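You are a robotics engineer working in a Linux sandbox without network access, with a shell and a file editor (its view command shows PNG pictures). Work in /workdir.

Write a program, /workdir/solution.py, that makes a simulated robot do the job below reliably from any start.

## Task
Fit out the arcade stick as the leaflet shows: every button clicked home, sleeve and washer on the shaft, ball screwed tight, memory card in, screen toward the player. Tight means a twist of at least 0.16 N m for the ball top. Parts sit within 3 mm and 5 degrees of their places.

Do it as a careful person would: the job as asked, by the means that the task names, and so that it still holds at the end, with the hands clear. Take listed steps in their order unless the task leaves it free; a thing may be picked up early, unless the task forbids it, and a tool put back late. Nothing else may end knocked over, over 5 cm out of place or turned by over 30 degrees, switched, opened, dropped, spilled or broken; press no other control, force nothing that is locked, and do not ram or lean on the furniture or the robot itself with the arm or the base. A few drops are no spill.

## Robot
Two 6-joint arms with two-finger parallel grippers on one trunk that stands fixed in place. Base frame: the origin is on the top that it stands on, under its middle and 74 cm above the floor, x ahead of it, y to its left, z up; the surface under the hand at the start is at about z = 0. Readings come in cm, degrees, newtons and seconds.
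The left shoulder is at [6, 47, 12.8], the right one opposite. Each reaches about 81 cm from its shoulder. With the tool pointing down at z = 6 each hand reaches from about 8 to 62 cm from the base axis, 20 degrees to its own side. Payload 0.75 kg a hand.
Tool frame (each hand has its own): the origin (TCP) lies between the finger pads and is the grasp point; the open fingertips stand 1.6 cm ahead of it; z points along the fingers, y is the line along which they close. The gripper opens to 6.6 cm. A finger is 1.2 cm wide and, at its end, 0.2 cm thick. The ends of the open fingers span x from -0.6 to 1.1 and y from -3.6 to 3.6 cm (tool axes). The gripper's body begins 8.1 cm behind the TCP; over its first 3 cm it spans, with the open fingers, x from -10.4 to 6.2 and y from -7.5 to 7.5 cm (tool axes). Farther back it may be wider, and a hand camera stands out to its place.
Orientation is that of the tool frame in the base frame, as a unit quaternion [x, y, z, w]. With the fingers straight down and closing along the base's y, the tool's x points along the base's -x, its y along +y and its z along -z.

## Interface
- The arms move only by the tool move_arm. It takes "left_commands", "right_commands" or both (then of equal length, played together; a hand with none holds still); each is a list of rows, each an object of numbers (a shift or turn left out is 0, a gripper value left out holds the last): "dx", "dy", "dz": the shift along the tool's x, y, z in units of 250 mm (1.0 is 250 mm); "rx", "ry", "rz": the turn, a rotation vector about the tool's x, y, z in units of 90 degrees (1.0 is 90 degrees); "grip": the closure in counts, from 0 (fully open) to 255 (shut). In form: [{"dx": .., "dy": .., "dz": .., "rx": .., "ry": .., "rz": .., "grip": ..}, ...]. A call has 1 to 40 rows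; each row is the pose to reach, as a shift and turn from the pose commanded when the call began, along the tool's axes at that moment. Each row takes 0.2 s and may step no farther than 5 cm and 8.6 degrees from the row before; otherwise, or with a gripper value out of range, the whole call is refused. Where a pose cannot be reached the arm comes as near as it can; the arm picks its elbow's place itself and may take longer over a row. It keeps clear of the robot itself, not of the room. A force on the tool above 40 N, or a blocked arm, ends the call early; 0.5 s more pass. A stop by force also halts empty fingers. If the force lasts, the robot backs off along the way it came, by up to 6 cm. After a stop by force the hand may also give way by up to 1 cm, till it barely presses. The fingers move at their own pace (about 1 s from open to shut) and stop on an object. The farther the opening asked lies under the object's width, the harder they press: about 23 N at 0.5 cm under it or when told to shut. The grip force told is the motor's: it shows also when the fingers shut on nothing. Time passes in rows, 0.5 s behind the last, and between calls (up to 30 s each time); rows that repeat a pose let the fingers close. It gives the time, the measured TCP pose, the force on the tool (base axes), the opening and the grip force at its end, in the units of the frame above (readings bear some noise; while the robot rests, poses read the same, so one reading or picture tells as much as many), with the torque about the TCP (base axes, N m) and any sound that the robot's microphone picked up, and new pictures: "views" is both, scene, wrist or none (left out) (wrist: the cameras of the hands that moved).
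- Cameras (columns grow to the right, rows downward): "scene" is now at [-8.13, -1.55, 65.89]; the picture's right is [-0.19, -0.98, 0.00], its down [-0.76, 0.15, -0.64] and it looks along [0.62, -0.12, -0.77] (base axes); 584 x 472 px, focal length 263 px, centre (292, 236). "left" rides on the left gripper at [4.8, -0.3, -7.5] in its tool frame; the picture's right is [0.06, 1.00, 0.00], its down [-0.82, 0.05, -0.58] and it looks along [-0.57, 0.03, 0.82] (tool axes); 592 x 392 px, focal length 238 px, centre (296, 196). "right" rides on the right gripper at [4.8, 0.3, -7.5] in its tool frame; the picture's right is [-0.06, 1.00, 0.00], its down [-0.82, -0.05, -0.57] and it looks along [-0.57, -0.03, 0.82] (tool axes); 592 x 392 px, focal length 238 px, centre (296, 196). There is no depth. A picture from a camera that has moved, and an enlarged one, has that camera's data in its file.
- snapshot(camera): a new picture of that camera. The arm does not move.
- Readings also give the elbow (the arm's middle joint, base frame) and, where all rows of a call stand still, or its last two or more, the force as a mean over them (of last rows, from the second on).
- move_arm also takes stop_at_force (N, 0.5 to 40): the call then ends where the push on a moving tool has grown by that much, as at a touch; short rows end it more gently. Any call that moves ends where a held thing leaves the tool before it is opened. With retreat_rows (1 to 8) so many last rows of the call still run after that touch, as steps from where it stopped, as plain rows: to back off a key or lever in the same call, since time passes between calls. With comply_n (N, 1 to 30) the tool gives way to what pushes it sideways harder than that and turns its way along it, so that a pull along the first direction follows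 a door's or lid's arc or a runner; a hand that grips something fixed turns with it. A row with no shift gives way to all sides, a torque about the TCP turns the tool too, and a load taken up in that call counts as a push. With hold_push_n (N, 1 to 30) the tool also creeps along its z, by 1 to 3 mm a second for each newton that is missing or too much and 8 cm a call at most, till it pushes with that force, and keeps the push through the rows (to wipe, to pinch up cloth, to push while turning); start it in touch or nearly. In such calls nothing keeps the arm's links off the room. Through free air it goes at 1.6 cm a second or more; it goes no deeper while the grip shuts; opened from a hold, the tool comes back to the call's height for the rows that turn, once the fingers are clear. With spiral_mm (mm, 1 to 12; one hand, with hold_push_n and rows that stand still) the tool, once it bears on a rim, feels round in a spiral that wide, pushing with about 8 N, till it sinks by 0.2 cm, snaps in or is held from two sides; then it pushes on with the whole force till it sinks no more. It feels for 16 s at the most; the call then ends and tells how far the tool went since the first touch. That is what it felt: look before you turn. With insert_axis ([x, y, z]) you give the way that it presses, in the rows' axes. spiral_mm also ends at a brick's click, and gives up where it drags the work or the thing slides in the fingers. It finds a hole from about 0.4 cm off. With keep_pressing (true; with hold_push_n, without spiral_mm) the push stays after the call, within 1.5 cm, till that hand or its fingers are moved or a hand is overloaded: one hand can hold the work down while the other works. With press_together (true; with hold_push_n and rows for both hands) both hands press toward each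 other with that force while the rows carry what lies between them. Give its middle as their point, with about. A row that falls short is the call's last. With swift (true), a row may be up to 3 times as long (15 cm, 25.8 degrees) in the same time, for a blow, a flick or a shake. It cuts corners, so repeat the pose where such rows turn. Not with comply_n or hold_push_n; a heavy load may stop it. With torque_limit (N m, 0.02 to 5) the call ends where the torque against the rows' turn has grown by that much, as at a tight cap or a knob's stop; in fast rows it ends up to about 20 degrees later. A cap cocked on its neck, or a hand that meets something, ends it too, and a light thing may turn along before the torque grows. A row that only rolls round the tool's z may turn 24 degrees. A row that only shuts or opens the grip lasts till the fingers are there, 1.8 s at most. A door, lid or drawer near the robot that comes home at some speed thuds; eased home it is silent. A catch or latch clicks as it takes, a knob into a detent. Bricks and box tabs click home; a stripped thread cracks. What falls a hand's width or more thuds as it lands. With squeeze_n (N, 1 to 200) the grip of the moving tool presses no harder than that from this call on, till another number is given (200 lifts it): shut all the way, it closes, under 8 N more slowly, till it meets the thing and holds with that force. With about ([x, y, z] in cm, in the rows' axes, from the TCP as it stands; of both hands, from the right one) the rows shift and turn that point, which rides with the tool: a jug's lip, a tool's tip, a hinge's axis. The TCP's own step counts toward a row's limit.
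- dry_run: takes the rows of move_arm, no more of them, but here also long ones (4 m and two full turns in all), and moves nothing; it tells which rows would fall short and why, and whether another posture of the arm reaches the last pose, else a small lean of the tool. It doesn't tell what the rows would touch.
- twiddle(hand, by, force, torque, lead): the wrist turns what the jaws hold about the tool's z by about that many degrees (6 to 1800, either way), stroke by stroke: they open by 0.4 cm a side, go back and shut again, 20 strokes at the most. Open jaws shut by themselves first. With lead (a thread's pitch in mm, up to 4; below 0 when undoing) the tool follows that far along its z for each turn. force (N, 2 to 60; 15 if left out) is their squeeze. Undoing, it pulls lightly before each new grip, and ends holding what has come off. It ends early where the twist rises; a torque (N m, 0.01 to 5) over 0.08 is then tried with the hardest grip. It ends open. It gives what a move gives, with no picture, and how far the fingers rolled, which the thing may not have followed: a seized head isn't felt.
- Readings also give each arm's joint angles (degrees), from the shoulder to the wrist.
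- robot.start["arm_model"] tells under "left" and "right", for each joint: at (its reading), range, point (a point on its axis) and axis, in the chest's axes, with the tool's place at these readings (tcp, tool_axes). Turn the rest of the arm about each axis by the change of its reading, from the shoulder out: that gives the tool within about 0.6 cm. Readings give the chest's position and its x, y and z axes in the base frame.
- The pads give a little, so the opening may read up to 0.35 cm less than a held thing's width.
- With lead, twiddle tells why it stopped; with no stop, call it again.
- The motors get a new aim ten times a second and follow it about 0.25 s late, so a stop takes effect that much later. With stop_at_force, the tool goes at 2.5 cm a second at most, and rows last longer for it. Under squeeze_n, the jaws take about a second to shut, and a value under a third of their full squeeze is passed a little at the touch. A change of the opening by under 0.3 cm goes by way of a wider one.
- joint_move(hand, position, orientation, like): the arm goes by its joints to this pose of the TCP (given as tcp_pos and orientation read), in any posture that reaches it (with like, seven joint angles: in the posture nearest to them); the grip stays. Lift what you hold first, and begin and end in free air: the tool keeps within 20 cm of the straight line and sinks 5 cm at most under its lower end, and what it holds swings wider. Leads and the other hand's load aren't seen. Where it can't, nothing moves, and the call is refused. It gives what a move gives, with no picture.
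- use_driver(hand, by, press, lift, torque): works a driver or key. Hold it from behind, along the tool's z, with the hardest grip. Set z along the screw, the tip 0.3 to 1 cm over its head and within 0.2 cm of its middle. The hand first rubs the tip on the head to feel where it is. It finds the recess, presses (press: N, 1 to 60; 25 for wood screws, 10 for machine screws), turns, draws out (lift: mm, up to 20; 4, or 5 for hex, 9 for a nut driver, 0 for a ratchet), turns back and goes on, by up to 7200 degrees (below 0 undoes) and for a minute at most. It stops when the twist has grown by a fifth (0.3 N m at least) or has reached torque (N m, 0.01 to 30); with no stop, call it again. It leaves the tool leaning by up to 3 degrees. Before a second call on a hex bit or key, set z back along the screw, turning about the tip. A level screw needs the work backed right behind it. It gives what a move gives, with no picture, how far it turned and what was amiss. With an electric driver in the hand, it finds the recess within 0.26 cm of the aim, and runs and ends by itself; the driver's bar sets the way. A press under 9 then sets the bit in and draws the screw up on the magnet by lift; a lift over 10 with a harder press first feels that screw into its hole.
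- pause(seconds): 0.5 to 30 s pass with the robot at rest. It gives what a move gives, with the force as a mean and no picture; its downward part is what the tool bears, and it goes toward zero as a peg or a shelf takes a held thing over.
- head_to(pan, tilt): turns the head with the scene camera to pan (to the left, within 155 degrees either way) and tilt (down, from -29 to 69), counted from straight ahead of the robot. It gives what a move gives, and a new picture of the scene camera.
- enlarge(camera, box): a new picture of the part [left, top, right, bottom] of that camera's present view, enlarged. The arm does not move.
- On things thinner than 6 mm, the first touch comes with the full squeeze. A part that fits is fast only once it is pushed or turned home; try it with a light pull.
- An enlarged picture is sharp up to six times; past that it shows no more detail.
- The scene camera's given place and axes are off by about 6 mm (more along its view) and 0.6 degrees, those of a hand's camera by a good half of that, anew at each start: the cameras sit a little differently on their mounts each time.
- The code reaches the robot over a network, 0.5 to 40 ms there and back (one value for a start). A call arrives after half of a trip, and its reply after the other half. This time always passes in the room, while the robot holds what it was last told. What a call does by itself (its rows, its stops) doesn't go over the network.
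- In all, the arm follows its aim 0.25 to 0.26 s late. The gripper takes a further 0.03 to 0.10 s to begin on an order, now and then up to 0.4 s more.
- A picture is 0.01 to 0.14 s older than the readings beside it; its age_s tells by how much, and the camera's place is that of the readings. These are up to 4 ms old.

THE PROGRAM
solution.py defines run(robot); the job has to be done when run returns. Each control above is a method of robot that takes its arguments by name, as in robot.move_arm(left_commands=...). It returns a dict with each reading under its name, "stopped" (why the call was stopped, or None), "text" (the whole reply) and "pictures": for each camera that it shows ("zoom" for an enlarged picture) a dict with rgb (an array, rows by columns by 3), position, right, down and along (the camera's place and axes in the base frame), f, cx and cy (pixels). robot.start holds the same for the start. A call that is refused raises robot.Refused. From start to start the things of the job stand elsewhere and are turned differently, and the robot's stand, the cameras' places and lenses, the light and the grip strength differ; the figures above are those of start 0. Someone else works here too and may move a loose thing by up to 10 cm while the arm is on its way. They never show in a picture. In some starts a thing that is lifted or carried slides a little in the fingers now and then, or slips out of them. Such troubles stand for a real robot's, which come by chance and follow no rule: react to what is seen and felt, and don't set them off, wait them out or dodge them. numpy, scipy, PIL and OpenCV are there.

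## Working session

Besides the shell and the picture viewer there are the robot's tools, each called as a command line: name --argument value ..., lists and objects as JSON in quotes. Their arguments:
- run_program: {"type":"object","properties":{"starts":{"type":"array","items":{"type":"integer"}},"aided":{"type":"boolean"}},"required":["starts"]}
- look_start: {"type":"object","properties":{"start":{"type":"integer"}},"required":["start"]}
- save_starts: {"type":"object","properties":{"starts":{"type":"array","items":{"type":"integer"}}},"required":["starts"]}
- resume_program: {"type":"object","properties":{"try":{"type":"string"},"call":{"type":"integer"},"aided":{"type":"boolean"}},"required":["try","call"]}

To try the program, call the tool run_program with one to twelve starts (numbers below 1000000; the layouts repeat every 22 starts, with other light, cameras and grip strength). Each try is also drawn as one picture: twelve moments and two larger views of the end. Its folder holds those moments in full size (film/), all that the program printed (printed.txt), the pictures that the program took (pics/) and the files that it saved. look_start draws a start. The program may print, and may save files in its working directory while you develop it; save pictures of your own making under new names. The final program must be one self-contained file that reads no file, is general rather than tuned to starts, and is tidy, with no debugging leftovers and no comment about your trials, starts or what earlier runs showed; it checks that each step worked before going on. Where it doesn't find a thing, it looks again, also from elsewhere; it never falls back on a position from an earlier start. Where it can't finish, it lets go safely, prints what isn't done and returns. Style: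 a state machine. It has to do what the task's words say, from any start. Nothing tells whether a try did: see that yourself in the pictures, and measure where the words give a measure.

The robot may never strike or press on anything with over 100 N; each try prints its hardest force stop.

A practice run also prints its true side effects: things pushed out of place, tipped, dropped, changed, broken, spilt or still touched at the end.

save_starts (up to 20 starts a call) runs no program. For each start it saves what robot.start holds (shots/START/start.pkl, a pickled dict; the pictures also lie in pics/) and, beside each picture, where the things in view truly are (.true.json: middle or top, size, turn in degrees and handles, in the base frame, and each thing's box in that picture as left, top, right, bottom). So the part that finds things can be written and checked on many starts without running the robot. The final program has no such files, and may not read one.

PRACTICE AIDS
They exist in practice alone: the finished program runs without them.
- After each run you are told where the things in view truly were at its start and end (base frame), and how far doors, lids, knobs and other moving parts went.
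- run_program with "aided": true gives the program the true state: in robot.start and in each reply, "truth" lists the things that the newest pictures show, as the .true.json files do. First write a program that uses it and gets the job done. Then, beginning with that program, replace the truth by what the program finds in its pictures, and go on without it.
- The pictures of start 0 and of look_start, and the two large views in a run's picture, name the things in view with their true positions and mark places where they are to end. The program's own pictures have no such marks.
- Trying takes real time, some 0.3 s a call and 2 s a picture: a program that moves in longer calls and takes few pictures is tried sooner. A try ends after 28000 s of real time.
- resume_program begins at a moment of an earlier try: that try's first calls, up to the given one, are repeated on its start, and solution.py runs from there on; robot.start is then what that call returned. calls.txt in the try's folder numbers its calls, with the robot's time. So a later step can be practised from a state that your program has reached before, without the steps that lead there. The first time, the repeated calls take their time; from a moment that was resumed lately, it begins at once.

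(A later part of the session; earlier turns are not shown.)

```bash
cd /workdir && cat src/20_panel.py src/30_parts.py
```

```text
# ---------------------------------------------------------------- the case
# Its frame lies in the middle of the panel: x to the player's right, y away from the player.

PANEL_HEIGHT = 5.3
PANEL_HALF = np.array([14.0, 8.8])
HOLES = {"blue": (1.5, -0.6), "white": (5.3, 0.7), "purple": (9.1, 0.7),
         "red": (0.8, -4.6), "yellow": (4.6, -3.3), "green": (8.4, -3.3),
         "orange": (6.8, 6.2), "pink": (10.6, 6.2)}
SMALL = ("orange", "pink")
SHAFT = (-8.8, -1.2)
SHAFT_TOP = 3.55
SLOT = (-2.2, 6.2)


def circle_marks(centre, radius, z, count):
    return np.c_[ring(radius, z, count) + [*centre, 0], np.cross(ring(1, 0, count), UP)]


def line_marks(a, b, count, z=0.0):
    return np.c_[np.linspace([*a, z], [*b, z], count), np.tile([*unit(np.subtract(b, a)), 0], (count, 1))]


class Marks:
    """What the panel shows while some seats are covered: points on white lines and on edges.

    Each point comes with its line's direction; an edge has its lighter side on the right."""

    def __init__(self, covered=()):
        lines = [circle_marks(SHAFT, 3.075, 0, 72), line_marks((-13.5, 4.2), (13.5, 4.2), 80)]
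        edges = [line_marks((0.835, 3.5), (-3.705, -8), 24)]
        for name, centre in HOLES.items():
            if centre in covered:
                edges.append(circle_marks(centre, 1.375 if name in SMALL else 1.675, 0.225, 16))
            else:
                lines.append(circle_marks(centre, 1.257 if name in SMALL else 1.561, -0.045, 28))
        for s in (-1, 1):
            edges += [line_marks((12.5 * s, 8.7 * s), (-12.5 * s, 8.7 * s), 60),
                      line_marks((13.895 * s, -7.3 * s), (13.895 * s, 7.3 * s), 36)]
            if SLOT not in covered:
                lines += [line_marks(*np.add(SLOT, [(-2.15, s * 0.896), (2.15, s * 0.896)]), 14, -0.04),
                          line_marks(*np.add(SLOT, [(s * 2.44, -0.6), (s * 2.44, 0.6)]), 6, -0.04)]
        for yaw in range(0, 360, 90):
            arrow = SHAFT + apply(turn("z", yaw), [(3.487, -0.413, 0), (3.487, 0.413, 0), (4.226, 0, 0)])[:, :2]
            edges += [line_marks((3 * a + b) / 4, (a + 3 * b) / 4, 4) for a, b in zip(arrow, np.roll(arrow, -1, 0))]
        self.points, self.tangents = np.hsplit(np.vstack(lines + edges), 2)
        self.on_edge = np.arange(len(self.points)) >= sum(map(len, lines))

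    def match(self, view, case, reach):
        """Looks across each mark for its line or edge: which were found, where, and the normals."""
        points, tangents = apply(case, self.points), self.tangents @ case[:3, :3].T
        pixels, normals = across(view, points, tangents)
        beside = view.project(points + 0.12 * np.cross(case[:3, 2], tangents))
        step = np.clip(np.abs(((beside - pixels) * normals).sum(1)) / 3.5, 0.5, 8)
        ticks = np.arange(-2 * reach - 4, 2 * reach + 5)
        colours = sample(view.rgb, pixels[:, None] + normals[:, None] * (step[:, None] * ticks)[..., None])
        rise = np.gradient(cv2.blur(colours.max(2), (3, 1)), axis=1).clip(0)
        profile = np.where(self.on_edge[:, None], 60 + 4 * rise, colours.min(2))
        middle, flank = profile[:, 4:-4], np.maximum(profile[:, :-8], profile[:, 8:])
        contrast = (middle - flank) / (flank + 25)
        peak = (middle >= profile[:, 3:-5]) & (middle >= profile[:, 5:-3]) & (contrast > 0.12)
        score = peak * np.minimum(contrast, 0.3) * (1 - 0.3 * np.abs(ticks[4:-4]) / reach)
        rows, best = np.arange(len(points)), score.argmax(1)
        window = profile[rows[:, None], best[:, None] + np.arange(9)]
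        weight = np.maximum(window - (0.7 * flank + 0.3 * middle)[rows, best, None], 1e-6)
        offset = (best - 2 * reach + weight @ np.arange(-4, 5) / weight.sum(1)) * step
        found = (score[rows, best] > 0) & view.shows(pixels, 3) & (view.depth(points) > 2)
        return found, (pixels + normals * offset[:, None])[found], normals[found]

    def track(self, view, case, reaches):
        """Refines the case's pose; also gives how many marks then match, if enough of them run crosswise."""
        for reach in reaches:
            found, targets, normals = self.match(view, case, reach)
            if found.sum() < 30:
                return case, 0
            points = apply(case, self.points[found])

            def motion(x):
                return shift(*x[:3]) @ spin(x[3:], points.mean(0))

            def residuals(x):
                return ((view.project(apply(motion(x), points)) - targets) * normals).sum(1)

            x = robust_fit(residuals, [0.5] * 3 + [1.5] * 3, reach / 6)
            case = motion(x) @ case
        matched = self.tangents[found][np.abs(residuals(x)) < 0.6]
        return case, min(len(matched), 5 * int((np.abs(matched[:, 1]) > 0.5).sum()))

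    def search(self, view, near, span, turns):
        """The likeliest poses of the case within a span of a pose and in its plane, best first."""
        cell, pale = 0.2, view.rgb.min(2)
        width = max(5, int(0.45 * view.focal / norm(view.eye - near[:3, 3])) | 1)
        ground = cv2.morphologyEx(pale, cv2.MORPH_OPEN, np.ones((width, width)))
        ridges = np.clip((pale - ground) / (ground + 25) - 0.2, 0, 0.25)
        ticks = np.arange(-17 - span, 17 + span, cell / 3)
        pixels = view.project(apply(near, np.stack(np.meshgrid(ticks, ticks, [0.0]), -1)[:, :, 0]))
        plan = cv2.resize(sample(ridges, pixels) * view.shows(pixels), None, fx=1 / 3, fy=1 / 3,
                          interpolation=cv2.INTER_AREA)
        guesses = []
        for yaw in turns:
            cells = ((apply(turn("z", yaw), self.points) + 17) / cell).astype(int)
            pattern = np.zeros((round(34 / cell),) * 2, np.float32)
            pattern[cells[:, 1], cells[:, 0]] = 1
            pattern = cv2.GaussianBlur(pattern, (0, 0), 1.2) - cv2.GaussianBlur(pattern, (0, 0), 4)
            _, score, _, corner = cv2.minMaxLoc(cv2.matchTemplate(plan, pattern, cv2.TM_CCORR))
            guesses.append((score, near @ shift(*(np.array(corner) * cell - span)) @ turn("z", yaw)))
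        return [pose for _, pose in sorted(guesses, key=lambda guess: -guess[0])]

    def find_case(self, view, near, span, turns, slant):
        """The case's pose, slanted by no more than that from the given one, or None."""
        view = replace(view, rgb=cv2.GaussianBlur(view.rgb, (0, 0), 0.6))
        fits = [self.track(view, guess, (12, 8, 5, 3, 2, 2)) for guess in self.search(view, near, span, turns)[:3]]
        fits.append(self.track(view, near, (7, 4, 2, 2)))
        fits = [(count, case) for case, count in fits
                if count >= 70 and angle_between(case[:3, 2], near[:3, 2]) < slant
                and abs(case[2, 3] - near[2, 3]) < 0.4 * slant]
        self.count = max([fit[0] for fit in fits], default=0)  #dev
        return max(fits, key=lambda fit: fit[0])[1] if fits else None


def levelled(case):
    """The case's pose with what was measured of its height and slant taken out."""
    return shift(*case[:2, 3], PANEL_HEIGHT) @ turn("z", heading(case[:, 0]))


# ---------------------------------------------------------------- the parts
# A part's frame lies in the middle of its foot, with z up when it is fitted.


def lathe(*profile):
    return np.vstack([ring(radius, z) for radius, z in profile])


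def block(half_x, half_y, low, high):
    return np.array(list(itertools.product((-half_x, half_x), (-half_y, half_y), (low, high))), float)


def loft(*profile):
    """A solid through rectangles with rounded corners, each given by its half sides and its height."""
    corner = ring(0.1, 0, 8) @ turn("z", 22.5)[:3, :3]
    return np.vstack([corner + np.sign(corner) * [x - 0.092, y - 0.092, 0] + [0, 0, z] for x, y, z in profile])


@dataclass(frozen=True, eq=False)
class Part:
    name: str
    kind: str
    colour: str
    pieces: tuple  # corners of convex pieces
    rests: tuple  # the poses in which it can lie on a level surface, the upright one first
    seat: tuple  # where its foot belongs, in the case's frame

    @cached_property
    def corners(self):
        return np.vstack(self.pieces)

    @cached_property
    def faces(self):
        """For each piece, the planes that bound it."""
        return [np.unique(ConvexHull(piece).equations.round(5), axis=0) for piece in self.pieces]

    @property
    def height(self):
        return self.corners[:, 2].max()

    @property
    def radius(self):
        return self.corners[:, 0].max()

    def middle(self, pose):
        return apply(pose, [0, 0, BALL_MIDDLE if self.kind == "ball" else self.height / 2])


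def make_part(name, kind, colour, pieces, rests, seat=()):
    lying = [shift(z=-apply(rest, np.vstack(pieces))[:, 2].min()) @ rest for rest in rests]
    return Part(name, kind, colour, tuple(pieces), (np.eye(4), *lying), seat)


def make_button(colour):
    r = 1.375 if colour in SMALL else 1.675
    pieces = [lathe((r - 0.335, 0), (r - 0.19, 0.25), (r - 0.19, BUTTON_DEPTH)),
              lathe((r, BUTTON_DEPTH), (r, 2.42), (r - 0.1, 2.55)),
              lathe((r - 0.45, 2.55), (r - 0.45, 2.845), (r - 0.55, 2.95))]
    return make_part(f"{colour} button", "button", colour, pieces, [turn("y", a) for a in (85, 136, 180)],
                     (*HOLES[colour], -BUTTON_DEPTH))


BUTTON_DEPTH = 2.2
BALL_RADIUS, BALL_MIDDLE = 1.75, 1.55
BUTTONS = [make_button(colour) for colour in ("purple", "white", "blue", "green", "yellow", "red", "pink", "orange")]
CARD = make_part("memory card", "card", "white",
                 [loft((2.25, 0.7, 0), (2.35, 0.8, 0.32), (2.35, 0.8, 6.52), (2.28, 0.73, 6.6))],
                 [turn("x", 90), turn("y", 90)], (*SLOT, -3.6))
SLEEVE = make_part("sleeve", "sleeve", "black", [lathe((0.7, 0), (0.7, 2.6))], [turn("y", 90)], (*SHAFT, 0))
WASHER = make_part("washer", "washer", "red", [lathe((1.9, 0), (1.9, 0.2))], [], (*SHAFT, 0))
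BALL = make_part("ball top", "ball", "red",
                 [lathe(*[(BALL_RADIUS * np.sin(a), BALL_MIDDLE + BALL_RADIUS * np.cos(a))
                          for a in np.linspace(0, np.arccos(-BALL_MIDDLE / BALL_RADIUS), 22)])], [], (*SHAFT, 2.7))
STEPS = [*BUTTONS, CARD, SLEEVE, WASHER, BALL]
HOLDER = make_part("peg holder", "holder", "black", [block(2.6, 8.2, 0, 0.8)], [])
PEGS, PEG_SHOULDER, PEG_TOP = (-5.6, 0, 5.6), 1.8, 2.4
LEAFLET_CORNERS = np.array([[0, -21, 0], [0, 21, 0], [13.5, 21, 26.5], [13.5, -21, 26.5]])
CASE_CORNERS = block(*PANEL_HALF, -PANEL_HEIGHT, 0)

# ---------------------------------------------------------------- seeing the parts

MAT_COLOUR = np.array([95, 126, 112], np.float32)
HUES = {"red": (3, 11, 0.33), "orange": (24, 10, 0.5), "yellow": (48, 14, 0.5), "green": (130, 13, 0.42),
        "blue": (220, 20, 0.45), "purple": (270, 22, 0.33), "pink": (337, 14, 0.2),
        "mat": (155, 25, 0.15), "screen": (88, 20, 0.24)}


def mat_balance(rgb):
    """The colour gains that give the mat its usual colour."""
    r, g, b = rgb[::3, ::3].reshape(-1, 3).T
    mat = (g > 1.12 * r) & (g < 1.7 * r) & (g > 0.95 * b) & (b > 0.85 * r) & (g > 55)
    return MAT_COLOUR / np.percentile(np.c_[r, g, b][mat], 60, axis=0).astype(np.float32)


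def coloured(view, colour):
    """Which pixels of a colour-balanced view have that colour."""
    hue, saturation, value = cv2.split(cv2.cvtColor(cv2.GaussianBlur(view.rgb, (0, 0), 0.9), cv2.COLOR_RGB2HSV))
    if colour == "black":
        return (value < 61) | (value < 85) & (saturation < 0.13)
    if colour == "white":
        tinted = (hue < 122) | (hue > 330) | (hue > 180) & (value > 160)
        return (value > 60) & (saturation < np.where(tinted, 0.2, np.where(value > 170, 0.1, 0.03)))
    middle, width, least = HUES[colour]
    return (np.abs((hue - middle + 180) % 360 - 180) < width) & (saturation * np.minimum(value / 40, 1) > least)


def grown(mask, margin):
    return cv2.dilate(mask.astype(np.uint8), np.ones((2 * margin + 1,) * 2)) > 0


def without_specks(mask, margin):
    return grown(~grown(~mask, margin), margin)


def hull_of(mask):
    hull = np.zeros(mask.shape, np.uint8)
    if mask.any():
        cv2.fillConvexPoly(hull, cv2.convexHull(cv2.findNonZero(mask.astype(np.uint8))), 1)
    return hull > 0


def silhouette(view, pieces, grow=0):
    """Which pixels these convex pieces cover."""
    mask = np.zeros(view.rgb.shape[:2], np.uint8)
    for piece in pieces:
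        depth = view.depth(piece)
        front, back = piece[depth > 1], piece[depth <= 1]
        if len(front) and len(back):
            share = (depth[depth > 1, None] - 1) / (depth[depth > 1, None] - depth[depth <= 1])
            front = np.vstack([front, *(front[:, None] + share[..., None] * (back - front[:, None]))])
        if len(front):
            hull = cv2.convexHull(view.project(front).astype(np.float32))
            cv2.fillConvexPoly(mask, np.round(hull * 4).astype(np.int32), 1, shift=2)
    return grown(mask, grow)


def pieces_at(part, pose):
    return [apply(pose, piece) for piece in part.pieces]


def outline(view, part, pose):
    """Points on the part that lie on its outline in the picture, and the outward normals there."""
    pieces = pieces_at(part, pose)
    hulls = [piece[cv2.convexHull(view.project(piece).astype(np.float32), returnPoints=False)[:, 0]] for piece in pieces]
    flats = [view.project(hull) for hull in hulls]
    sides = [np.roll(flat, -1, 0) - flat for flat in flats]
    outward = [unit(side[:, ::-1] * [1, -1]) for side in sides]
    points, normals = [], []
    for k, hull in enumerate(hulls):
        way = np.r_[0, np.cumsum(norm(sides[k], axis=1))]
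        at = np.interp((np.arange(64) + 0.5) * way[-1] / 64, way, np.arange(len(way)))
        i = np.minimum(at.astype(int), len(hull) - 1)
        on = hull[i] + (at - i)[:, None] * (np.roll(hull, -1, 0) - hull)[i]
        free = np.ones(len(on), bool)
        for other in set(range(len(hulls))) - {k}:
            free &= ((view.project(on)[:, None] - flats[other]) * outward[other]).sum(2).max(1) > 0
        points.append(on[free])
        normals.append(outward[k][i][free])
    return np.vstack(points), np.vstack(normals)


def match_outline(view, belief, pixels, normals, reach):
    """Looks across an outline for where the part's colour ends: where that was found, and the places."""
    ticks = np.arange(-reach - 3, reach + 3.1, 0.5)
    profile = sample(belief, pixels[:, None] + normals[:, None] * ticks[:, None])
    mean = cv2.blur(profile, (5, 1))
    drop = mean[:, 2:-10] - mean[:, 10:-2]
    best = (drop + 0.1 * (profile[:, 5:-7] - profile[:, 7:-5]) - 0.2 * np.abs(ticks[6:-6]) / reach).argmax(1)
    edge = pixels + normals * ticks[best + 6, None]
    colours = sample(view.rgb, edge[:, None] + normals[:, None] * np.linspace(-2.5, 2.5, 11)[:, None])
    change = colours[:, 0] - colours[:, -1]
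    share = ((colours - colours[:, -1:]) * change[:, None]).sum(2) / ((change ** 2).sum(1)[:, None] + 1)
    edge += normals * np.clip(5.5 * (share.clip(0, 1).mean(1) - 0.5), -1.5, 1.5)[:, None]
    return (drop[np.arange(len(best)), best] > 0.7) & (norm(change, axis=1) > 15) & view.shows(pixels, 3), edge
< truncated lines 299-334 >
...5), sharp))

    def motion(x):
        return shift(*x[:3]) @ spin(x[3:], pivot)

    x, draws = np.zeros(6), np.random.default_rng(0).normal(size=(2000, 6)) * np.linspace(0, 1.5, 2000)[:, None] ** 0.5
    for width in (1, 0.4, 0.15):
        points, normals = outline(view, part, motion(x) @ pose)
        steps = width * spread * draws
        moved = points + steps[:, None, :3] + np.cross(np.radians(steps[:, None, 3:]), points - pivot)
        score = np.tanh(edge_strength(coarse, view.project(moved), normals) / 0.12).mean(1)
        x = x + steps[np.argmax(score - 0.008 * (((x + steps) / spread) ** 2).sum(1))]
    for reach in (4, 2.5, 1.5):
        points, normals = outline(view, part, motion(x) @ pose)
        ticks = np.linspace(-1, 1, 41)[:, None]
        pixels = view.project(points) + normals * (reach * grain * ticks)[..., None]
        strength = edge_strength(fine, pixels, normals)
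        close = np.abs(ticks - ticks[strength.argmax(0), 0]) * reach < 0.9
        best = (edge_strength(plain, pixels, normals) * close).argmax(0)
        targets = pixels[best, np.arange(len(best))]
        found = (strength.max(0) > 0.025) & (np.abs(ticks[best, 0]) < 1) & view.shows(targets, 2)
        points = apply(inv(motion(x)), points)

        def residuals(y):
            return ((view.project(apply(motion(y), points)) - targets) * normals).sum(1)[found]

        x = robust_fit(residuals, spread, reach * grain / 3, x, 2)
    return motion(x) @ pose, float((np.abs(residuals(x)) < 0.8 * grain).sum() / len(found))


def play_of(part, pose):
    """By how many degrees a part may slant otherwise than in the pose in which it was recognised."""
    return 5 if part is WASHER and pose[2, 3] < 1.2 or part.kind == "button" and abs(pose[2, 2]) < 0.95 else 0.01


def refine_lying(view, part, pose, spread):
    """The same for a part that lies on something level, within that many cm."""
    slant = play_of(part, pose)
    return refine(view, part, pose, [spread, spread, 0.25, slant, slant, 0.01 if part is BALL else 2 + 5 * spread])


def overlap(view, belief, part, pose):
    """How well the part's silhouette covers the pixels of its colour and no others (0 to 1)."""
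    cover = silhouette(view, pieces_at(part, pose))
    if part is WASHER:
        cover &= ~silhouette(view, [apply(pose, ring(0.75, 0.2))])
    hit, hidden = (cover & (belief == 1)).sum(), (cover & (belief == 0.5)).sum()
    return hit / ((belief == 1).sum() + (cover & (belief == 0)).sum() + 0.15 * hidden + 1)


def shading(view, belief, part, pose):
    """How much of the light and shade in a patch the directions of the part's surface explain (0 to 1)."""
    pixels = np.argwhere(~grown(belief < 1, 1))
    pixels = pixels[::len(pixels) // 500 + 1]
    eye, rays = apply(inv(pose), view.eye), view.rays(pixels[:, ::-1]) @ pose[:3, :3]
    depth, normals = np.full(len(rays), np.inf), np.zeros((len(rays), 3))
    for planes in part.faces:
        rate = rays @ planes[:, :3].T
        way = -(planes @ [*eye, 1]) / (rate + 1e-12)
        entry = np.where(rate < 0, way, -np.inf)
        hit = entry.max(1) < np.minimum(depth, np.where(rate > 0, way, np.inf).min(1))
        depth[hit], normals[hit] = entry.max(1)[hit], planes[entry.argmax(1)[hit], :3] @ pose[:3, :3].T
    light, normals = view.rgb[tuple(pixels[depth < np.inf].T)].max(1), normals[depth < np.inf]
    if len(light) < 30:
        return 0.0
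    lamps = np.c_[np.ones(len(light)), normals[:, 2] + 1, (normals @ ring(0.6, 0.8, 6).T).clip(0)]
    return 1 - nnls(lamps, light)[1] ** 2 / (len(light) * light.var() + 1)


def cropped(view, low, high):
    """A part of a view, and the slices that cut it out."""
    low, high = np.maximum(low, 0).astype(int), np.minimum(high, view.size).astype(int)
    window = np.s_[low[1]:high[1], low[0]:high[0]]
    return View(view.rgb[window], view.pose, view.focal, view.centre - low), window


def blobs(view, mask, gap):
    """Each patch of a mask, and each group of patches with small gaps: a small view, its slices and the patch."""
    known = set()
    for margin in (0, gap):
        _, labels, stats, _ = cv2.connectedComponentsWithStats(grown(mask, margin).astype(np.uint8))
        for label, (x, y, width, height, _) in enumerate(stats):
            pad = 12 + max(width, height) // 2
            small, window = cropped(view, [x - pad, y - pad], [x + width + pad, y + height + pad])
            patch = (labels[window] == label) & mask[window]
            if patch.sum() > 40 and (x + margin, patch.sum()) not in known:
                known.add((x + margin, patch.sum()))
                yield small, window, ~without_specks(~patch, gap)


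@dataclass
class Sighting:
    score: float
    part: Part
    pose: np.ndarray


ALL = []  #dev
def explain(view, belief, part, floor, leeway):
    """The pose, lying on a level at that height, in which the part best explains a patch.

    The belief is 1 in the patch, 0 outside it and a half where that cannot be told."""
    centroid = np.argwhere(belief == 1).mean(0)[::-1]
    area, guesses, rests = (belief == 1).sum(), [], list(part.rests)
    if part.kind == "button" and floor == PANEL_HEIGHT:  # it may lie aslant in the mouth of a hole
        rests += [shift(z=1) @ turn("y", tilt) @ shift(z=-part.height / 2) for tilt in (30, 48, 66, 110, 132)]
    for rest in rests:
        middle = part.middle(rest)
        spot = view.at_height(centroid, floor + middle[2])
        span = 180 if part.kind in ("card", "holder") else 1 if abs(rest[2, 2]) > 0.9 else 360
        poses = [shift(*spot) @ turn("z", yaw) @ shift(*-middle) @ rest for yaw in range(0, span, 15)]
        if not 0.15 < area / (silhouette(view, pieces_at(part, poses[0])).sum() + 1) < 3:
            continue
        poses.sort(key=lambda pose: -overlap(view, belief, part, pose))
        guesses += [(pose, 0.0 if rest is part.rests[0] else 0.04) for pose in poses[:5 if part is CARD else 3]]
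    best, wide = Sighting(0.0, part, None), max(4, 0.25 * area ** 0.5)
    for guess, doubt in guesses:
        spread = [2, 2, leeway, *[play_of(part, guess)] * 2, 30]
        pose, share = fit_outline(view, belief, part, guess, spread, (wide, wide / 2, 3, 2))
        doubt += 0.01 * ((part.middle(pose) - part.middle(guess))[2] / leeway) ** 2
        doubt += 0.01 * ((tilt_of(pose) - tilt_of(guess)) / 5) ** 2
        score = overlap(view, belief, part, pose) + (share + shading(view, belief, part, pose)) / 2 - doubt
        ALL.append((part.name, floor, round(tilt_of(guess)), tilt_of(pose), part.middle(pose), overlap(view, belief, part, pose), share, shading(view, belief, part, pose), doubt))  #dev
        if score > best.score:
            best = Sighting(score, part, pose)
    return best


def twin(part, pose):
    """The pose turned by half a turn, in which the card, the sleeve or the ball has the same outline."""
    return pose @ spin([0, 0, 180] if part is CARD else [180, 0, 0], part.middle(np.eye(4)))


def turned_like(part, pose, before):
    """Of the poses in which a part has the same outline, the one nearest to an earlier pose."""
    if part is BALL:
        return shift(*(part.middle(pose) - part.middle(before))) @ before
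    if part is CARD or part is SLEEVE and pose[2, 2] < 0.5:
        return max(pose, twin(part, pose), key=lambda option: (option * before)[:3, 0 if part is CARD else 2].sum())
    return pose


def with_screen(view, pose):
    """Whether the view shows the card's screen, and the card's pose with the screen there, or else behind."""
    face = np.stack(np.meshgrid(np.linspace(-2.15, 2.15, 44), [-0.8], np.linspace(3.6, 6.3, 28)), -1)[0]
    facing, shades = pose if apply(inv(pose), view.eye)[1] < 0 else twin(CARD, pose), []
    for option in (facing, facing @ spin([0, 180, 0], CARD.middle(np.eye(4)))):
        dark, light = np.percentile(sample(view.rgb[..., 0], view.project(apply(option, face))), [12, 80])
        shades.append((dark / light, option))
    note("screen", [round(float(shade), 2) for shade, _ in shades])  #dev
    shade, option = min(shades, key=lambda entry: entry[0])
    return (True, option) if shade < 0.48 else (False, twin(CARD, facing))


def with_hole(view, pose):
    """Whether the view shows the ball's hole, and the ball's pose with the hole there, or else underneath."""
    red, middle = cv2.GaussianBlur(view.rgb[..., 0] - view.rgb[..., 1], (0, 0), 0.8), BALL.middle(pose)
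    scale, upright = view.focal / norm(middle - view.eye), shift(*middle - BALL_MIDDLE * UP)
    around = cv2.morphologyEx(red, cv2.MORPH_CLOSE, cv2.getStructuringElement(cv2.MORPH_ELLIPSE, (int(scale) | 1,) * 2))
    pale = (red < 0.7 * around) | (around < 30)
    _, labels, stats, centres = cv2.connectedComponentsWithStats(pale.astype(np.uint8))
    for label in np.argsort(-stats[:, 4]):
        ray = view.rays(centres[label])
        offset = view.eye + ray * (ray @ (middle - view.eye)) - middle
        dark = view.rgb[labels == label, 0].mean() < 0.9 * around[labels == label].mean()
        if dark and 0.015 < stats[label, 4] / scale ** 2 < 0.6 and norm(offset) < 1.65:
            hole = offset - ray * np.sqrt(max(0.1, BALL_MIDDLE ** 2 - offset @ offset))
            return True, spin(swing(-UP, hole), middle) @ upright
    return False, upright


def find_leaflet(view):
    """The pose of the leaflet's lower edge, from where white paper borders on the mat."""
    paper = cv2.GaussianBlur(coloured(view, "white").astype(np.float32) - coloured(view, "mat"), (0, 0), 1.2)
    a, b, c, d = LEAFLET_CORNERS
    edge = np.vstack([np.linspace(a, b, 30), np.linspace(a, d, 40)[1:10], np.linspace(b, c, 40)[1:10]])
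    inward = 0.5 * np.repeat([unit(d - a), [0, 1, 0], [0, -1, 0]], [30, 9, 9], 0)
    spots = np.array(list(itertools.product(np.arange(38, 66, 0.4), np.arange(-34, 12, 0.8), [0])))
    guesses = []
    for yaw in range(-20, 21, 2):
        inner, outer = (spots[:, None] + apply(turn("z", yaw), edge + s * inward) for s in (1, -1))
        score = (sample(paper, view.project(inner)) - sample(paper, view.project(outer))).mean(1)
        guesses.append((score.max(), shift(*spots[score.argmax()]) @ turn("z", yaw)))
    return max(guesses, key=lambda guess: guess[0])[1]


def inside(pose, half, point):
    return bool(np.all(np.abs(apply(inv(pose), point)[:2]) < half))


class Bench:
    """What is known of where things are."""

    def __init__(self):
        self.case = self.leaflet = self.holder = None
        self.loose = {}
        self.fitted = []
        self.marks = Marks()

    def cover(self, *parts):
        """Notes that these parts, besides the fitted ones, hide their seats."""
        self.marks = Marks([part.seat[:2] for part in (*self.fitted, *parts)])

    @property
    def unfitted(self):
        return [part for part in STEPS if part not in self.fitted]

    def seat(self, part):
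        return self.case @ shift(*part.seat)

    def floors(self, part, point):
        """The heights of what a part may lie on at that point."""
        if inside(self.case, PANEL_HALF, point):
            return [PANEL_HEIGHT]
        if part is not HOLDER and self.holder is not None and inside(self.holder, HOLDER.corners.max(0)[:2], point):
            return [HOLDER.height] + [PEG_SHOULDER] * (part is WASHER)
        behind = apply(inv(self.leaflet), point)
        on_bench = -12 < point[0] < 70 and -59 < point[1] < (24.5 if point[0] > 18 else 36)
        on_bench &= norm([point[0] - 6, abs(point[1]) - 47]) > 11 and norm(point[:2]) > 6
        on_bench &= behind[0] < 0 or abs(behind[1]) > 21
        return [0.0] + [PEG_SHOULDER] * (part is WASHER and self.holder is None) if on_bench else []

    def masks(self, view, colour, screened):
        """Which pixels may belong to a loose part of that colour, of which it cannot be told, and a small margin."""
        grow = int(0.25 * view.focal / norm(view.eye - self.case[:3, 3])) + 1
        case = silhouette(view, [apply(self.case, CASE_CORNERS)], grow)
        others = np.any([without_specks(coloured(view, hue), 2) for hue in HOLES if hue != colour], 0)
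        mask = coloured(view, colour)
        fitted = [piece for part in self.fitted if part.colour == colour
                  for piece in pieces_at(part, self.seat(part))[part.kind == "button":]]
        alike = silhouette(view, fitted, grow) | screened
        if colour in ("white", "black"):
            mat = coloured(view, "mat")
            panel = silhouette(view, [apply(self.case, block(*PANEL_HALF - 0.4, 0, 0))])
            leaflet = silhouette(view, [apply(self.leaflet, LEAFLET_CORNERS)], 2 * grow)
            alike |= (case | leaflet | ~hull_of(without_specks(mat, 2 * grow))) & ~panel
            if colour == "white":
                mask |= grown(without_specks(coloured(view, "screen"), 1), 2 * grow) & ~mat & ~others
                mask &= ~panel | (view.rgb[..., 1] > 100)
            else:
                dark = [apply(self.case, ring(1.6, 0) + [*centre, 0]) for centre in HOLES.values()]
                dark.append(apply(self.case, block(14, 2.5, 0, 0) + [0, 6.5, 0]))
                dark += [] if self.holder is None else [apply(self.holder, HOLDER.corners)]
                alike |= silhouette(view, dark, grow)
                mask &= ~panel | (cv2.GaussianBlur(view.rgb[..., 2], (0, 0), 0.9) < 48)
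        return without_specks(mask & ~alike, grow // 2), alike | grown(others, 2), case, grow

    def recognise(self, view, parts, leeway, screened=False, near=None):
        """The poses of those of these parts that a colour-balanced view shows (within 12 cm of a point)."""
        sightings = []
        for colour in {part.colour for part in parts}:
            mask, unclear, case, gap = self.masks(view, colour, screened)
            for small, window, patch in blobs(view, mask, gap):
                centroid = np.argwhere(patch).mean(0)[::-1]
                for part, floor in itertools.product(parts, (0.0, HOLDER.height, PEG_SHOULDER, PANEL_HEIGHT)):
                    spot = small.at_height(centroid, floor + part.height / 2)
                    wanted = part.colour == colour and (near is None or norm(spot - near) < 12)
                    if wanted and floor in self.floors(part, spot):
                        hidden = unclear[window] | mask[window] | case[window] & (floor < PANEL_HEIGHT)
                        sightings.append(explain(small, np.maximum(patch, np.float32(0.5) * hidden), part, floor, leeway))
        found = {}
        for seen in sorted((seen for seen in sightings if seen.score > 0.9), key=lambda seen: -seen.score):
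            ray = unit(seen.part.middle(seen.pose) - view.eye)
            if seen.part not in found and all(norm(np.cross(ray, part.middle(pose) - view.eye)) > 2
                                              for part, pose in found.items() if part.colour == seen.part.colour):
                found[seen.part] = seen.pose
        self.sightings = sightings  #dev
        return found
```

```bash
cd /workdir && cat src/40_arm.py src/50_plan.py
```

```text
# ---------------------------------------------------------------- the arms

UPPER_ARM = np.array([5.955, 0.0, 30.0])
FOREARM = 30.0
HAND_LENGTH = 19.97
TIP = 1.6
FULL_OPENING = 6.6
JOINT_RANGE = np.array([[-172, -99, 5, -169, 8, -169], [172, 68, 174, 169, 123, 169]])


def finger_edges(opening):
    """Points on the fingers' outlines as the hand camera sees them, with their directions (tool frame)."""
    points, tangents = [], []
    for s in (-1, 1):
        y = opening / 2 - 0.015
        for a, b, count in (((-0.2, y, 1.47), (-0.93, y + 0.206, -0.53), 30),
                            ((0.82, y, 1.46), (-0.2, y, 1.47), 14),
                            ((1.22, y + 1.04, -0.54), (0.82, y + 0.135, 1.46), 30)):
            a, b = np.array(a) * [1, s, 1], np.array(b) * [1, s, 1]
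            points.append(a + np.linspace(0.1, 0.9, count)[:, None] * (b - a))
            tangents.append(np.tile(s * (b - a), (count, 1)))
    return np.vstack(points), np.vstack(tangents)


def mount_from_fingers(view):
    """Where the camera sits on the tool, from a view (in the tool frame) of the open fingers.

    Also gives the share of the worse finger's outline that agrees."""
    plain = cv2.morphologyEx(view.rgb.max(2), cv2.MORPH_OPEN, np.ones((4, 4)))
    coarse, light = (np.log(cv2.GaussianBlur(image, (0, 0), 0.7) + 80) for image in (plain, view.rgb[..., 1]))
    points, tangents = finger_edges(FULL_OPENING)
    offsets = np.random.default_rng(0).normal(0, 0.5, (20000, 1, 3))
    pixels, normals = view.project(points[::3] - offsets), across(view, points[::3], tangents[::3])[1]
    rise = sample(coarse, pixels + 3 * normals) - sample(coarse, pixels - 3 * normals)
    offset = offsets[np.tanh(rise / 0.2).mean(1).argmax(), 0]
    for reach in (5, 4, 3, 3):
        pixels, normals = across(view, points - offset, tangents)
        ticks = np.arange(-reach, reach + 0.1, 0.25)
        profile = sample(light, pixels[:, None] + normals[:, None] * ticks[:, None])
        dark = profile[:, :-8] < profile.min(1, keepdims=True) + 0.3
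        rise = (profile[:, 8:] - profile[:, :-8]) * dark
        targets, found = pixels + normals * ticks[rise.argmax(1) + 4, None], rise.max(1) > 0.1

        def residuals(x):
            return ((view.project(points - x) - targets) * normals).sum(1)

        offset = robust_fit(lambda x: residuals(x)[found], [1.0] * 3, reach / 6, offset)
    return shift(*offset) @ view.pose, (found & (np.abs(residuals(offset)) < 1)).reshape(2, -1).mean(1).min()


class Blocked(Exception):
    """A move was cut short or cannot be made."""


class Arm:
    """One arm, steered in true poses: it allows for its joints' offsets, sag and friction."""

    def __init__(self, robot, side):
        self.robot, self.side = robot, side
        start = robot.start
        self.shoulder = np.add(start["chest position"], start["arm_model"][side]["point"][1])
        self.offsets = np.zeros(6)
        self.calibrated = False
        self.balance = None
        self.sounds = ""
        self.read(start)
        self.given_mount = inv(self.reading) @ View.of(start["pictures"][side]).pose
        self.mount = self.given_mount
        self.command = self.q - self.lag(self.q, 0)

    def forward(self, q):
        return (shift(*self.shoulder) @ turn("z", q[0]) @ turn("y", q[1]) @ shift(*UPPER_ARM)
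                @ turn("y", q[2] - 90) @ shift(FOREARM) @ turn("x", q[3]) @ turn("y", q[4])
                @ turn("x", q[5]) @ shift(HAND_LENGTH) @ turn("y", 90))

    def to_wrist(self, pose):
        return pose[:3, 3] - HAND_LENGTH * pose[:3, 2] - self.shoulder

    def joints(self, pose):
        """The joint angles, elbow up, that bring the tool to a pose or stretch toward it."""
        w = self.to_wrist(pose)
        out, span, upper = norm(w[:2]), norm(w), norm(UPPER_ARM)
        rise = np.arctan2(w[2], out) + np.arccos(min(1, (upper ** 2 + span ** 2 - FOREARM ** 2) / (2 * upper * span)))
        shoulder = heading(UPPER_ARM[::2]) - np.degrees(rise)
        pitch = heading([out - upper * np.cos(rise), upper * np.sin(rise) - w[2]])
        m = turn("y", -pitch) @ turn("z", -heading(w)) @ pose @ turn("y", -90)
        return np.array([heading(w), shoulder, pitch + 90 - shoulder, heading([-m[2, 0], m[1, 0]]),
                         heading([m[0, 0], norm(m[1:3, 0])]), heading([m[0, 2], m[0, 1]])])

    def reaches(self, pose, stretch=58.0):
        if norm(self.to_wrist(pose)) > stretch:
            return False
        q = self.joints(pose) - self.offsets
        return bool(np.all((q > JOINT_RANGE[0] + 4) & (q < JOINT_RANGE[1] - 4)))

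    def bearing(self, point):
        return heading(point[:2] - self.shoulder[:2])

    def read(self, reply):
        self.reply = reply
        self.reading = shift(*reply[f"{self.side}_tcp_pos"])
        self.reading[:3, :3] = Rotation.from_quat(reply[f"{self.side}_orientation"]).as_matrix()
        self.q = self.joints(self.reading)
        self.opening = reply[f"{self.side}_grip_width"]
        self.force = np.array(reply[f"{self.side}_force"])
        self.twist = -np.dot(reply[f"{self.side}_ft_torque"], self.reading[:3, 2])
        self.sounds += "".join(line for line in reply["text"].splitlines() if line.startswith("heard"))

    @property
    def pose(self):
        return self.forward(self.q + self.offsets)

    def view_of(self, picture):
        view = View.of(picture)
        view.pose = self.forward(self.joints(view.pose @ inv(self.given_mount)) + self.offsets) @ self.mount
        return view

    def jump(self, pose):
        """Goes to a pose by the robot's own planner, after which the command is known exactly."""
        q = (self.joints(pose) - self.offsets).clip(*JOINT_RANGE)
        told = self.forward(q)
        try:
            self.read(self.robot.joint_move(hand=self.side, position=told[:3, 3].tolist(),
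                                            orientation=Rotation.from_matrix(told[:3, :3]).as_quat().tolist()))
            self.command = q
        except self.robot.Refused:
            note("jump refused")  #dev
            self.glide(pose, 3)

    def play(self, commands, opening=None, **options):
        """Sends joint commands as rows, with more rows between those that lie far apart."""
        poses, last = [self.forward(self.command)], self.command
        for q in commands:
            step = inv(poses[-1]) @ self.forward(q)
            count = int(max(norm(step[:3, 3]) / 4.6, norm(rotvec_of(step)) / 8.0)) + 1
            poses += [self.forward(between) for between in np.linspace(last, q, count + 1)[1:]]
            last = q
        for first in range(0, len(poses) - 1, 40):
            self.send([inv(poses[first]) @ pose for pose in poses[first + 1:first + 41]], opening, **options)
        self.command = last.copy()

    def send(self, steps, opening=None, **options):
        """Sends steps from the commanded pose."""
        rows = [dict(zip(("dx", "dy", "dz", "rx", "ry", "rz"), np.r_[step[:3, 3] / 25, rotvec_of(step) / 90].tolist()))
                for step in steps]
        if opening is not None:
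            rows[0]["grip"] = float(255 * (1 - np.clip(opening / FULL_OPENING, 0, 1)))
        self.read(self.robot.move_arm(**{f"{self.side}_commands": rows}, **options))
        if self.reply["stopped"] or "out of reach" in self.reply["text"]:
            self.command = self.q.copy()
            raise Blocked(self.reply["stopped"] or "out of reach")

    def roll(self, angle):
        """Turns the hand about its own axis."""
        self.command[5] += angle
        self.send([turn("z", a) for a in np.linspace(0, angle, int(abs(angle) / 23) + 2)[1:]])

    @staticmethod
    def lag(q, direction):
        """How far the joints stand from their commands while they move in these directions (-1 to 1)."""
        load = np.sin(np.radians(q[1] + 11))
        rising = np.array([-0.17, 0.6 * load ** 2, -0.08, -0.19, -0.25, -0.25])
        falling = np.array([0.17, 1.6 + 1.5 * load, 0.69, 0.16, 0.28, 0.25])
        return (rising + falling) / 2 + direction * (rising - falling) / 2

    def follow(self, path, **options):
        """Moves through true joint angles, leading each joint by its lag, and ends without strain."""
        commands, last, direction = [], self.q, np.zeros(6)
        for q in (path - self.offsets).clip(*JOINT_RANGE):
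            direction = np.clip(direction + (q - last) / 0.1, -1, 1)
            commands.append(q - self.lag(q, direction))
            last = q
        self.play([*commands, commands[-1], last - self.lag(last, 0)], **options)

    def line(self, start, goal, pace):
        """Joint angles along a straight way of the tool, slowing down toward its end."""
        step = inv(start) @ goal
        rotvec = rotvec_of(step)
        count = int(1.5 * max(norm(step[:3, 3]) / pace, norm(rotvec) / 7)) + 1
        shares = np.sin(np.linspace(0, np.pi / 2, count + 1)[1:])
        return [self.joints(start @ shift(*(s * step[:3, 3])) @ spin(s * rotvec)) for s in shares]

    def glide(self, goal, pace=1.0, **options):
        self.follow(self.line(self.pose, goal, pace), **options)

    def turns_to(self, point, target):
        """The turns of waist, shoulder and elbow that bring a point of the tool to a nearby target."""
        here = apply(self.pose, point)
        levers = np.array([apply(self.forward(self.q + self.offsets + 0.1 * d), point) - here for d in np.eye(6)[:3]]) / 0.1
        return np.linalg.solve(levers.T, target - here), levers

    def aim(self, point, target, tolerance):
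        """Nudges waist and elbow till the shoulder alone can lower a point of the tool onto a target."""
        for _ in range(5):
            turns, levers = self.turns_to(point, target)
            turns = np.r_[turns * (np.abs(turns) * norm(levers[:, :2], axis=1) > tolerance) * [1, 0, 1], 0, 0, 0]
            if not turns.any() or apply(self.pose, point)[2] < target[2] + 0.2:
                return
            way = np.sign(turns)
            verge = self.q - self.lag(self.q, 0.7 * way)
            self.play([verge + way * np.maximum(0, way * (self.command - verge)) + 0.8 * turns])

    def lower(self, point, height):
        """Lowers a point of the tool a little, by the shoulder alone."""
        turns, levers = self.turns_to(point, apply(self.pose, point))
        drop = (height - apply(self.pose, point)[2]) / levers[1, 2] * np.eye(6)[1]
        self.follow([self.q + self.offsets + share * drop for share in (0.2, 0.4, 0.55, 0.7, 0.8, 0.9, 1)])

    def sweep(self, touch):
        """Rubs the held part, which bears on something in that pose, outward in a fine zigzag till it drops in."""
        outward = turn("z", self.bearing(touch[:3, 3]))
        zigzag = np.c_[np.linspace(-0.2, 0.17, 33), 0.22 * np.sin(np.arange(33) * np.pi / 2), np.full(33, -0.3)]
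        poses = [shift(*point) @ touch for point in apply(outward, zigzag)]
        self.glide(shift(*apply(outward, [-0.3, 0, 0.3])) @ touch, 0.3)
        self.follow(self.line(self.pose, poses[0], 0.25) + [self.joints(pose) for pose in poses])

    def grip(self, opening, **options):
        self.play([self.q - self.lag(self.q, 0)] * 2, opening, **options)


# ---------------------------------------------------------------- keeping clear of things

FIXTURES = [(lathe((5.5, 0), (5.5, 4)), shift()), (lathe((4, 0), (4, 70)), shift()),  # the robot's trunk
            (lathe((11, 0), (11, 5)), shift(6, 47)), (lathe((11, 0), (11, 5)), shift(6, -47)),  # the arms' feet
            (lathe((7.5, 0), (7.5, 17)), shift(6, 47)), (lathe((7.5, 0), (7.5, 17)), shift(6, -47)),
            (block(30, 30, 0, 5), shift(50, 55.5)), (block(30, 30, 0, 11), shift(45, 68)),  # other people's work
            (block(40, 30, 0, 5), shift(40, -89.5))]
HAND_BODY = np.array([(x, y, z) for z in (-8.1, -11) for x in np.linspace(-10.4, 6.2, 9) for y in (-2.3, 0, 2.3)]
                     + [(x, y, z) for z in (-8.1, -11) for x in (-2.7, 0, 2.7) for y in (-7.5, -5, 5, 7.5)]
                     + [(x, y, z) for z in (-15, -20) for x, y in ((-8, 0), (4, 0), (0, 4), (0, -4))])


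def finger_points(opening):
    return np.array([(x, s * (opening / 2 + thickness), TIP - back)
                     for back in (0, 0.7, 1.5, 2.5, 4, 6, 8) for s in (-1, 1)
                     for x in (max(-0.3 - 0.36 * back, -2.7), 0.3, min(0.9 + 0.22 * back, 2.7))
                     for thickness in (0, min(0.2 + 0.42 * back, 3))])


class Solids:
    """Blocks, and cylinders around turned pieces, each given with its pose."""

    def __init__(self, solids):
        self.frames = np.array([inv(pose) for _, pose in solids])
        self.low, self.high = (np.array([end(piece, 0) for piece, _ in solids])[:, None] for end in (np.min, np.max))
        self.round = np.array([norm(piece[:, :2], axis=1).max() < 1.01 * piece[:, :2].max(0).min() for piece, _ in solids])

    def distances(self, points, which):
        frames, high, turned = self.frames[which], self.high[which], self.round[which]
        p = points @ frames[:, :3, :3].transpose(0, 2, 1) + frames[:, None, :3, 3]
        beyond = np.maximum(self.low[which] - p, p - high)
        beyond[turned, :, :2] = norm(p[turned, :, :2], axis=2, keepdims=True) - high[turned, :, :1] - [0, 99]
        return norm(np.maximum(beyond, 0), axis=2) + np.minimum(beyond.max(2), 0)

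    def clearance(self, points):
        """How near the points come to any solid, up to 3 cm."""
        middle = points.mean(0, keepdims=True)
        near = self.distances(middle, np.s_[:])[:, 0] < norm(points - middle, axis=1).max() + 3
        return self.distances(points, near).min(initial=3)

    def room(self, pose, opening):
        """The least room around the hand as it comes straight down to a pose."""
        return min(self.clearance(np.vstack([apply(pose, points) + z * UP for z in (0, 2, 4)]))
                   for points in (finger_points(opening), HAND_BODY))


def solids_on(bench, but=None, above=0.0):
    """Everything that stands on the bench, but for one part, and rises above that height."""
    a, _, _, d = LEAFLET_CORNERS
    solids = [*FIXTURES, (CASE_CORNERS, bench.case), (lathe((0.45, 0), (0.45, SHAFT_TOP)), bench.case @ shift(*SHAFT)),
              (block(4, 22, 0, norm(d - a) + 1), bench.leaflet @ turn("y", angle_between(d - a, UP)) @ shift(3.5))]
    if bench.holder is not None:
        solids.append((HOLDER.corners, bench.holder))
        solids += [(lathe((0.6, 0), (0.6, PEG_TOP)), bench.holder @ shift(y=y)) for y in PEGS]
    placed = {**bench.loose, **{part: bench.seat(part) for part in bench.fitted}}
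    solids += [(piece, pose) for part, pose in placed.items() if part is not but for piece in part.pieces]
    return Solids([(piece, pose) for piece, pose in solids if apply(pose, piece)[:, 2].max() > above])


# ---------------------------------------------------------------- planning

RELEASE_GAP = 0.7
FIRST_STROKE = 110
LEANS = (0, 10, -10, 20, -20, 30, 40, -38, 52)
MAKESHIFT_LEANS = (0, 22)
PINCHES = {"button": (2.32, 0.85), "card": (5.9, 1.4), "sleeve": (1.9, 0.8), "washer": (0.1, 0.55),
           "ball": (BALL_MIDDLE, 1.1)}  # how high a part is pinched, and how far the fingertips reach past that


@dataclass
class Plan:
    """A pose for an arm's tool, with the fingers' opening there and the pose of the part."""
    cost: float
    arm: Arm
    tool: np.ndarray
    opening: float
    pose: np.ndarray

    @property
    def hold(self):
        return inv(self.tool) @ self.pose


def cheapest(plans):
    return min(plans, key=lambda plan: plan.cost, default=None)


def width_in(part, hold):
    return np.ptp(apply(hold, part.corners)[:, 1])


def posture_cost(arm, tool):
    """How awkward a tool pose is for an arm; infinite where it cannot come straight down to it."""
    if not (arm.reaches(tool, 59.3) and arm.reaches(shift(z=3) @ tool, 60) and apply(tool, HAND_BODY)[:, 2].min() > 0.8):
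        return np.inf
    q, stretch = arm.joints(tool), norm(arm.to_wrist(tool))
    return (angle_between(tool[:3, 2], -UP) / 15 + abs(q[3]) / 40 + (q[5] / 130) ** 2
            + max(0, stretch - 55) / 3 + 2 * max(0, stretch - 57.5))


def room_cost(room):
    return np.inf if room < 0.1 else 5 * max(0, 1.1 - room) ** 2


def pinch(part, pose, yaw, lean, floor=0.0, at_middle=False):
    """The tool pose that pinches a part, with the fingertips kept off what it lies on."""
    height, past = PINCHES[part.kind]
    if at_middle or part.kind == "button" and tilt_of(pose) > 100:
        height = part.middle(np.eye(4))[2]
    tool = pointing_down(apply(pose, [0, 0, height]), yaw, lean) @ shift(0 if part is BALL else -0.25, 0, past - TIP)
    tips = apply(tool, [(-0.3, 0, TIP), (0.9, 0, TIP)])[:, 2].min()
    return shift(z=max(0, floor + (0 if part is WASHER else 0.15) - tips)) @ tool


def floor_under(bench, part, pose):
    """How far down the fingertips may go beside a loose part."""
    lowest = apply(pose, part.corners)[:, 2].min()
    if inside(bench.case, PANEL_HALF, part.middle(pose)):
        return max(lowest, PANEL_HEIGHT - 0.1)
    return lowest - 0.8 * (part is WASHER and lowest > 1.2)


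def grasps(bench, arm, part, pose):
    """The ways in which an arm can take a loose part that lies in this pose.

    The fingers close square to its axis, near its top; a makeshift grasp takes a lying part by the middle."""
    floor = floor_under(bench, part, pose)
    solids, standing = solids_on(bench, part, floor + 0.5), abs(pose[2, 2]) > 0.98
    twists = range(0, 360, 90 if part is CARD else 15)
    ways = [*itertools.product(twists if standing else (0, 180), LEANS, [False]),
            *itertools.product(() if standing else twists, MAKESHIFT_LEANS, [True])]
    for twist, lean, makeshift in ways:
        tool = pinch(part, pose, heading(pose[:, 0 if standing else 2]) + twist, lean, floor, makeshift)
        cost = posture_cost(arm, tool) + 10 * makeshift
        for gap in (0.8, 0.4) if cost < np.inf else ():
            opening = width_in(part, inv(tool) @ pose) + 2 * gap
            total = cost + room_cost(solids.room(tool, opening)) + 3 * (0.8 - gap)
            if total < np.inf and opening < FULL_OPENING:
                yield Plan(total, arm, tool, opening, pose)


def fittings(bench, arm, part, hold):
    """The ways in which an arm can bring a part, held like this, over its seat."""
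    solids, opening = solids_on(bench, part), width_in(part, hold) + RELEASE_GAP
    for yaw in [0] if part is CARD else range(0, 360, 15):
        pose = bench.seat(part) @ turn("z", yaw)
        tool = pose @ inv(hold)
        tool[2, 3] += max(0, PANEL_HEIGHT + 0.75 - apply(tool, finger_points(opening))[:, 2].min())
        if angle_between(tool[:3, 2], -UP) > (8 if part is BALL else 45):
            return
        cost = posture_cost(arm, tool) + (posture_cost(arm, tool @ turn("z", FIRST_STROKE)) if part is BALL else 0)
        if cost < np.inf and (room := solids.room(tool, opening)) > 0.1:
            view = View(np.empty((390, 590, 0)), shift(z=2) @ tool @ arm.mount, 238, np.array([295, 195]))
            seen = view.shows(view.project(apply(bench.case, bench.marks.points))).mean()
            yield Plan(cost + room_cost(room + 0.5) + 6 * max(0, 0.6 - seen), arm, tool, opening, tool @ hold)


def free_spots(bench, part):
    """Places on the open bench where the arms work well, as rows of x, y and a cost, the best first."""
    solids, spots = solids_on(bench, part), []
    for x, y in itertools.product(range(8, 50, 2), range(-54, 8, 2)):
        room = solids.distances(np.array([[x, y, 0.5], [x, y, 2.5]]), np.s_[:]).min() - part.radius
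        if room > 1.5:
            spots.append((x, y, abs(norm([x - 6, y + 47]) - 38) / 8 + 0.6 * max(0, 6 - room)))
    return np.array(sorted(spots, key=lambda spot: spot[2]))


def placing(bench, arm, part, hold, spots):
    """The best way in which an arm can lay a held part down on one of these spots; None if there is none.

    Upright is best. Else it must lie so that the next grasp can turn it up by a quarter turn."""
    solids, opening = solids_on(bench, part), min(FULL_OPENING, width_in(part, hold) + 2 * RELEASE_GAP)
    steady = np.array([0, 85] if part is BALL else [tilt_of(rest) for rest in part.rests])
    leans = (heading(-hold[[2, 0], 2]) + np.r_[steady, -steady] + 180) % 360 - 180
    leans = [lean for lean in {*leans, *MAKESHIFT_LEANS} if min(LEANS) - 8 < lean < max(LEANS) + 8]
    plans = []
    for lean, yaw in itertools.product(leans, range(0, 360, 30)):
        tool = pointing_down(UP, yaw, lean)
        tool[:3, 3] -= [*part.middle(tool @ hold)[:2], apply(tool @ hold, part.corners)[:, 2].min()]
        tilt = tilt_of(tool @ hold)
        detour = 30 * np.ceil((tilt - 8) / 89) + 20 * (np.abs(tilt - steady).min() > 8)
        near = norm(spots[:, :2] - arm.shoulder[:2], axis=1) < 55 + HAND_LENGTH * norm(tool[:2, 2])
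        for x, y, cost in spots[near][:60:5]:
            there = shift(x, y) @ tool
            plans.append(Plan(detour + cost + posture_cost(arm, there) / 2, arm, there, opening, there @ hold))

    def will_do(plan):
        tools = [plan.tool] + [pinch(part, plan.pose, heading(-plan.pose[:, 2]), max(LEANS))] * int(tilt_of(plan.pose) > 8)
        return all(posture_cost(arm, tool) < np.inf and solids.room(tool, opening) > 0.8 for tool in tools[::-1])

    return next(filter(will_do, sorted(plans, key=lambda plan: plan.cost)), None)


def pressings(bench, arm, part):
    """The ways in which an arm can set its shut fingertips on top of a seated part."""
    solids, top = solids_on(bench, part), apply(bench.seat(part), part.height * UP)
    for yaw, lean in itertools.product(range(-180, 180, 30), (0, 10, 20, 30, 40)):
        tool = pointing_down(top, heading(-arm.pose[:, 0]) + yaw, lean) @ shift(-0.3, 0, -TIP)
        cost = posture_cost(arm, tool)
        if cost < np.inf:
            yield Plan(cost + room_cost(solids.room(tool, 0) + 0.5) + abs(yaw) / 60, arm, tool, 0, bench.seat(part))


def viewpoints(bench, arm, point, facing=UP):
    """The poses from which an arm's camera sees a point well, and a surface there that faces that way."""
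    solids = solids_on(bench)
    for yaw, lean in itertools.product(range(0, 360, 20), (-15, 0, 20, 40)):
        tool = pointing_down(point, yaw, lean) @ shift(3, 0, -9)
        cost, eye = posture_cost(arm, tool), apply(tool, arm.mount[:3, 3])
        if cost < np.inf and solids.room(tool, FULL_OPENING) > 1.2:
            screened = solids.clearance(np.linspace(point + 4 * unit(eye - point), eye, 12)) < 0.5
            yield Plan(cost / 2 + 5 * (1 - np.dot(unit(eye - point), facing)) + 3 * screened, arm, tool, FULL_OPENING, tool)


def within_reach(arm, pose, stretch=59.0):
    """The pose, drawn in toward the shoulder as far as need be."""
    w = arm.to_wrist(pose)
    excess = norm(w[:2]) - np.sqrt(stretch ** 2 - w[2] ** 2)
    return shift(*(-max(0, excess) * unit(w[:2]))) @ pose


def route(bench, arm, goal, points, lowest):
    """Joint angles that take the tool to a goal, with these of its points over that height and clear of everything."""
    solids, start, options = solids_on(bench), arm.pose, []
    a, b = arm.joints(start), arm.joints(goal)
    count = int(1.4 * max(norm((goal - start)[:3, 3]) / 3.5, np.abs(a - b).max() / 9)) + 3

    def raised(pose, height):
        return within_reach(arm, shift(z=height - pose[2, 3]) @ pose)

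    for tuck in (0, 8):
        poses, needs, rooms = [], [], []
        for share in (1 - np.cos(np.linspace(0, np.pi, count))) / 2:
            pose = arm.forward(a + share * (b - a))
            pose[:2, 3] -= tuck * np.sin(np.pi * share) * unit(arm.to_wrist(pose)[:2])
            heights = lowest - (points @ pose[2, :3]).min() + np.array([0, 1, 2, 3, 4, 5, 6, 7, 9, 12, 16])
            room = np.minimum([solids.clearance(apply(raised(pose, z), points)) for z in heights], 1.5)
            poses.append(pose)
            needs.append(heights[np.argmax(room > room.max() - 0.1)])
            rooms.append(room.max())
        needs[0], needs[-1] = max(needs[0], start[2, 3]), max(needs[-1], goal[2, 3])
        way = np.r_[0, np.cumsum(norm(np.diff([pose[:2, 3] for pose in poses], axis=0), axis=1))]
        heights = (needs - 0.4 * np.maximum(0, np.abs(way - way[:, None]) - 2)).max(1)
        options.append((heights.mean() + tuck / 4 - 20 * min(rooms), list(map(raised, poses, heights))))
    poses = min(options, key=lambda option: option[0])[1]
    return arm.line(start, poses[0], 2) + [arm.joints(pose) for pose in poses[1:]] + arm.line(poses[-1], goal, 2)
```

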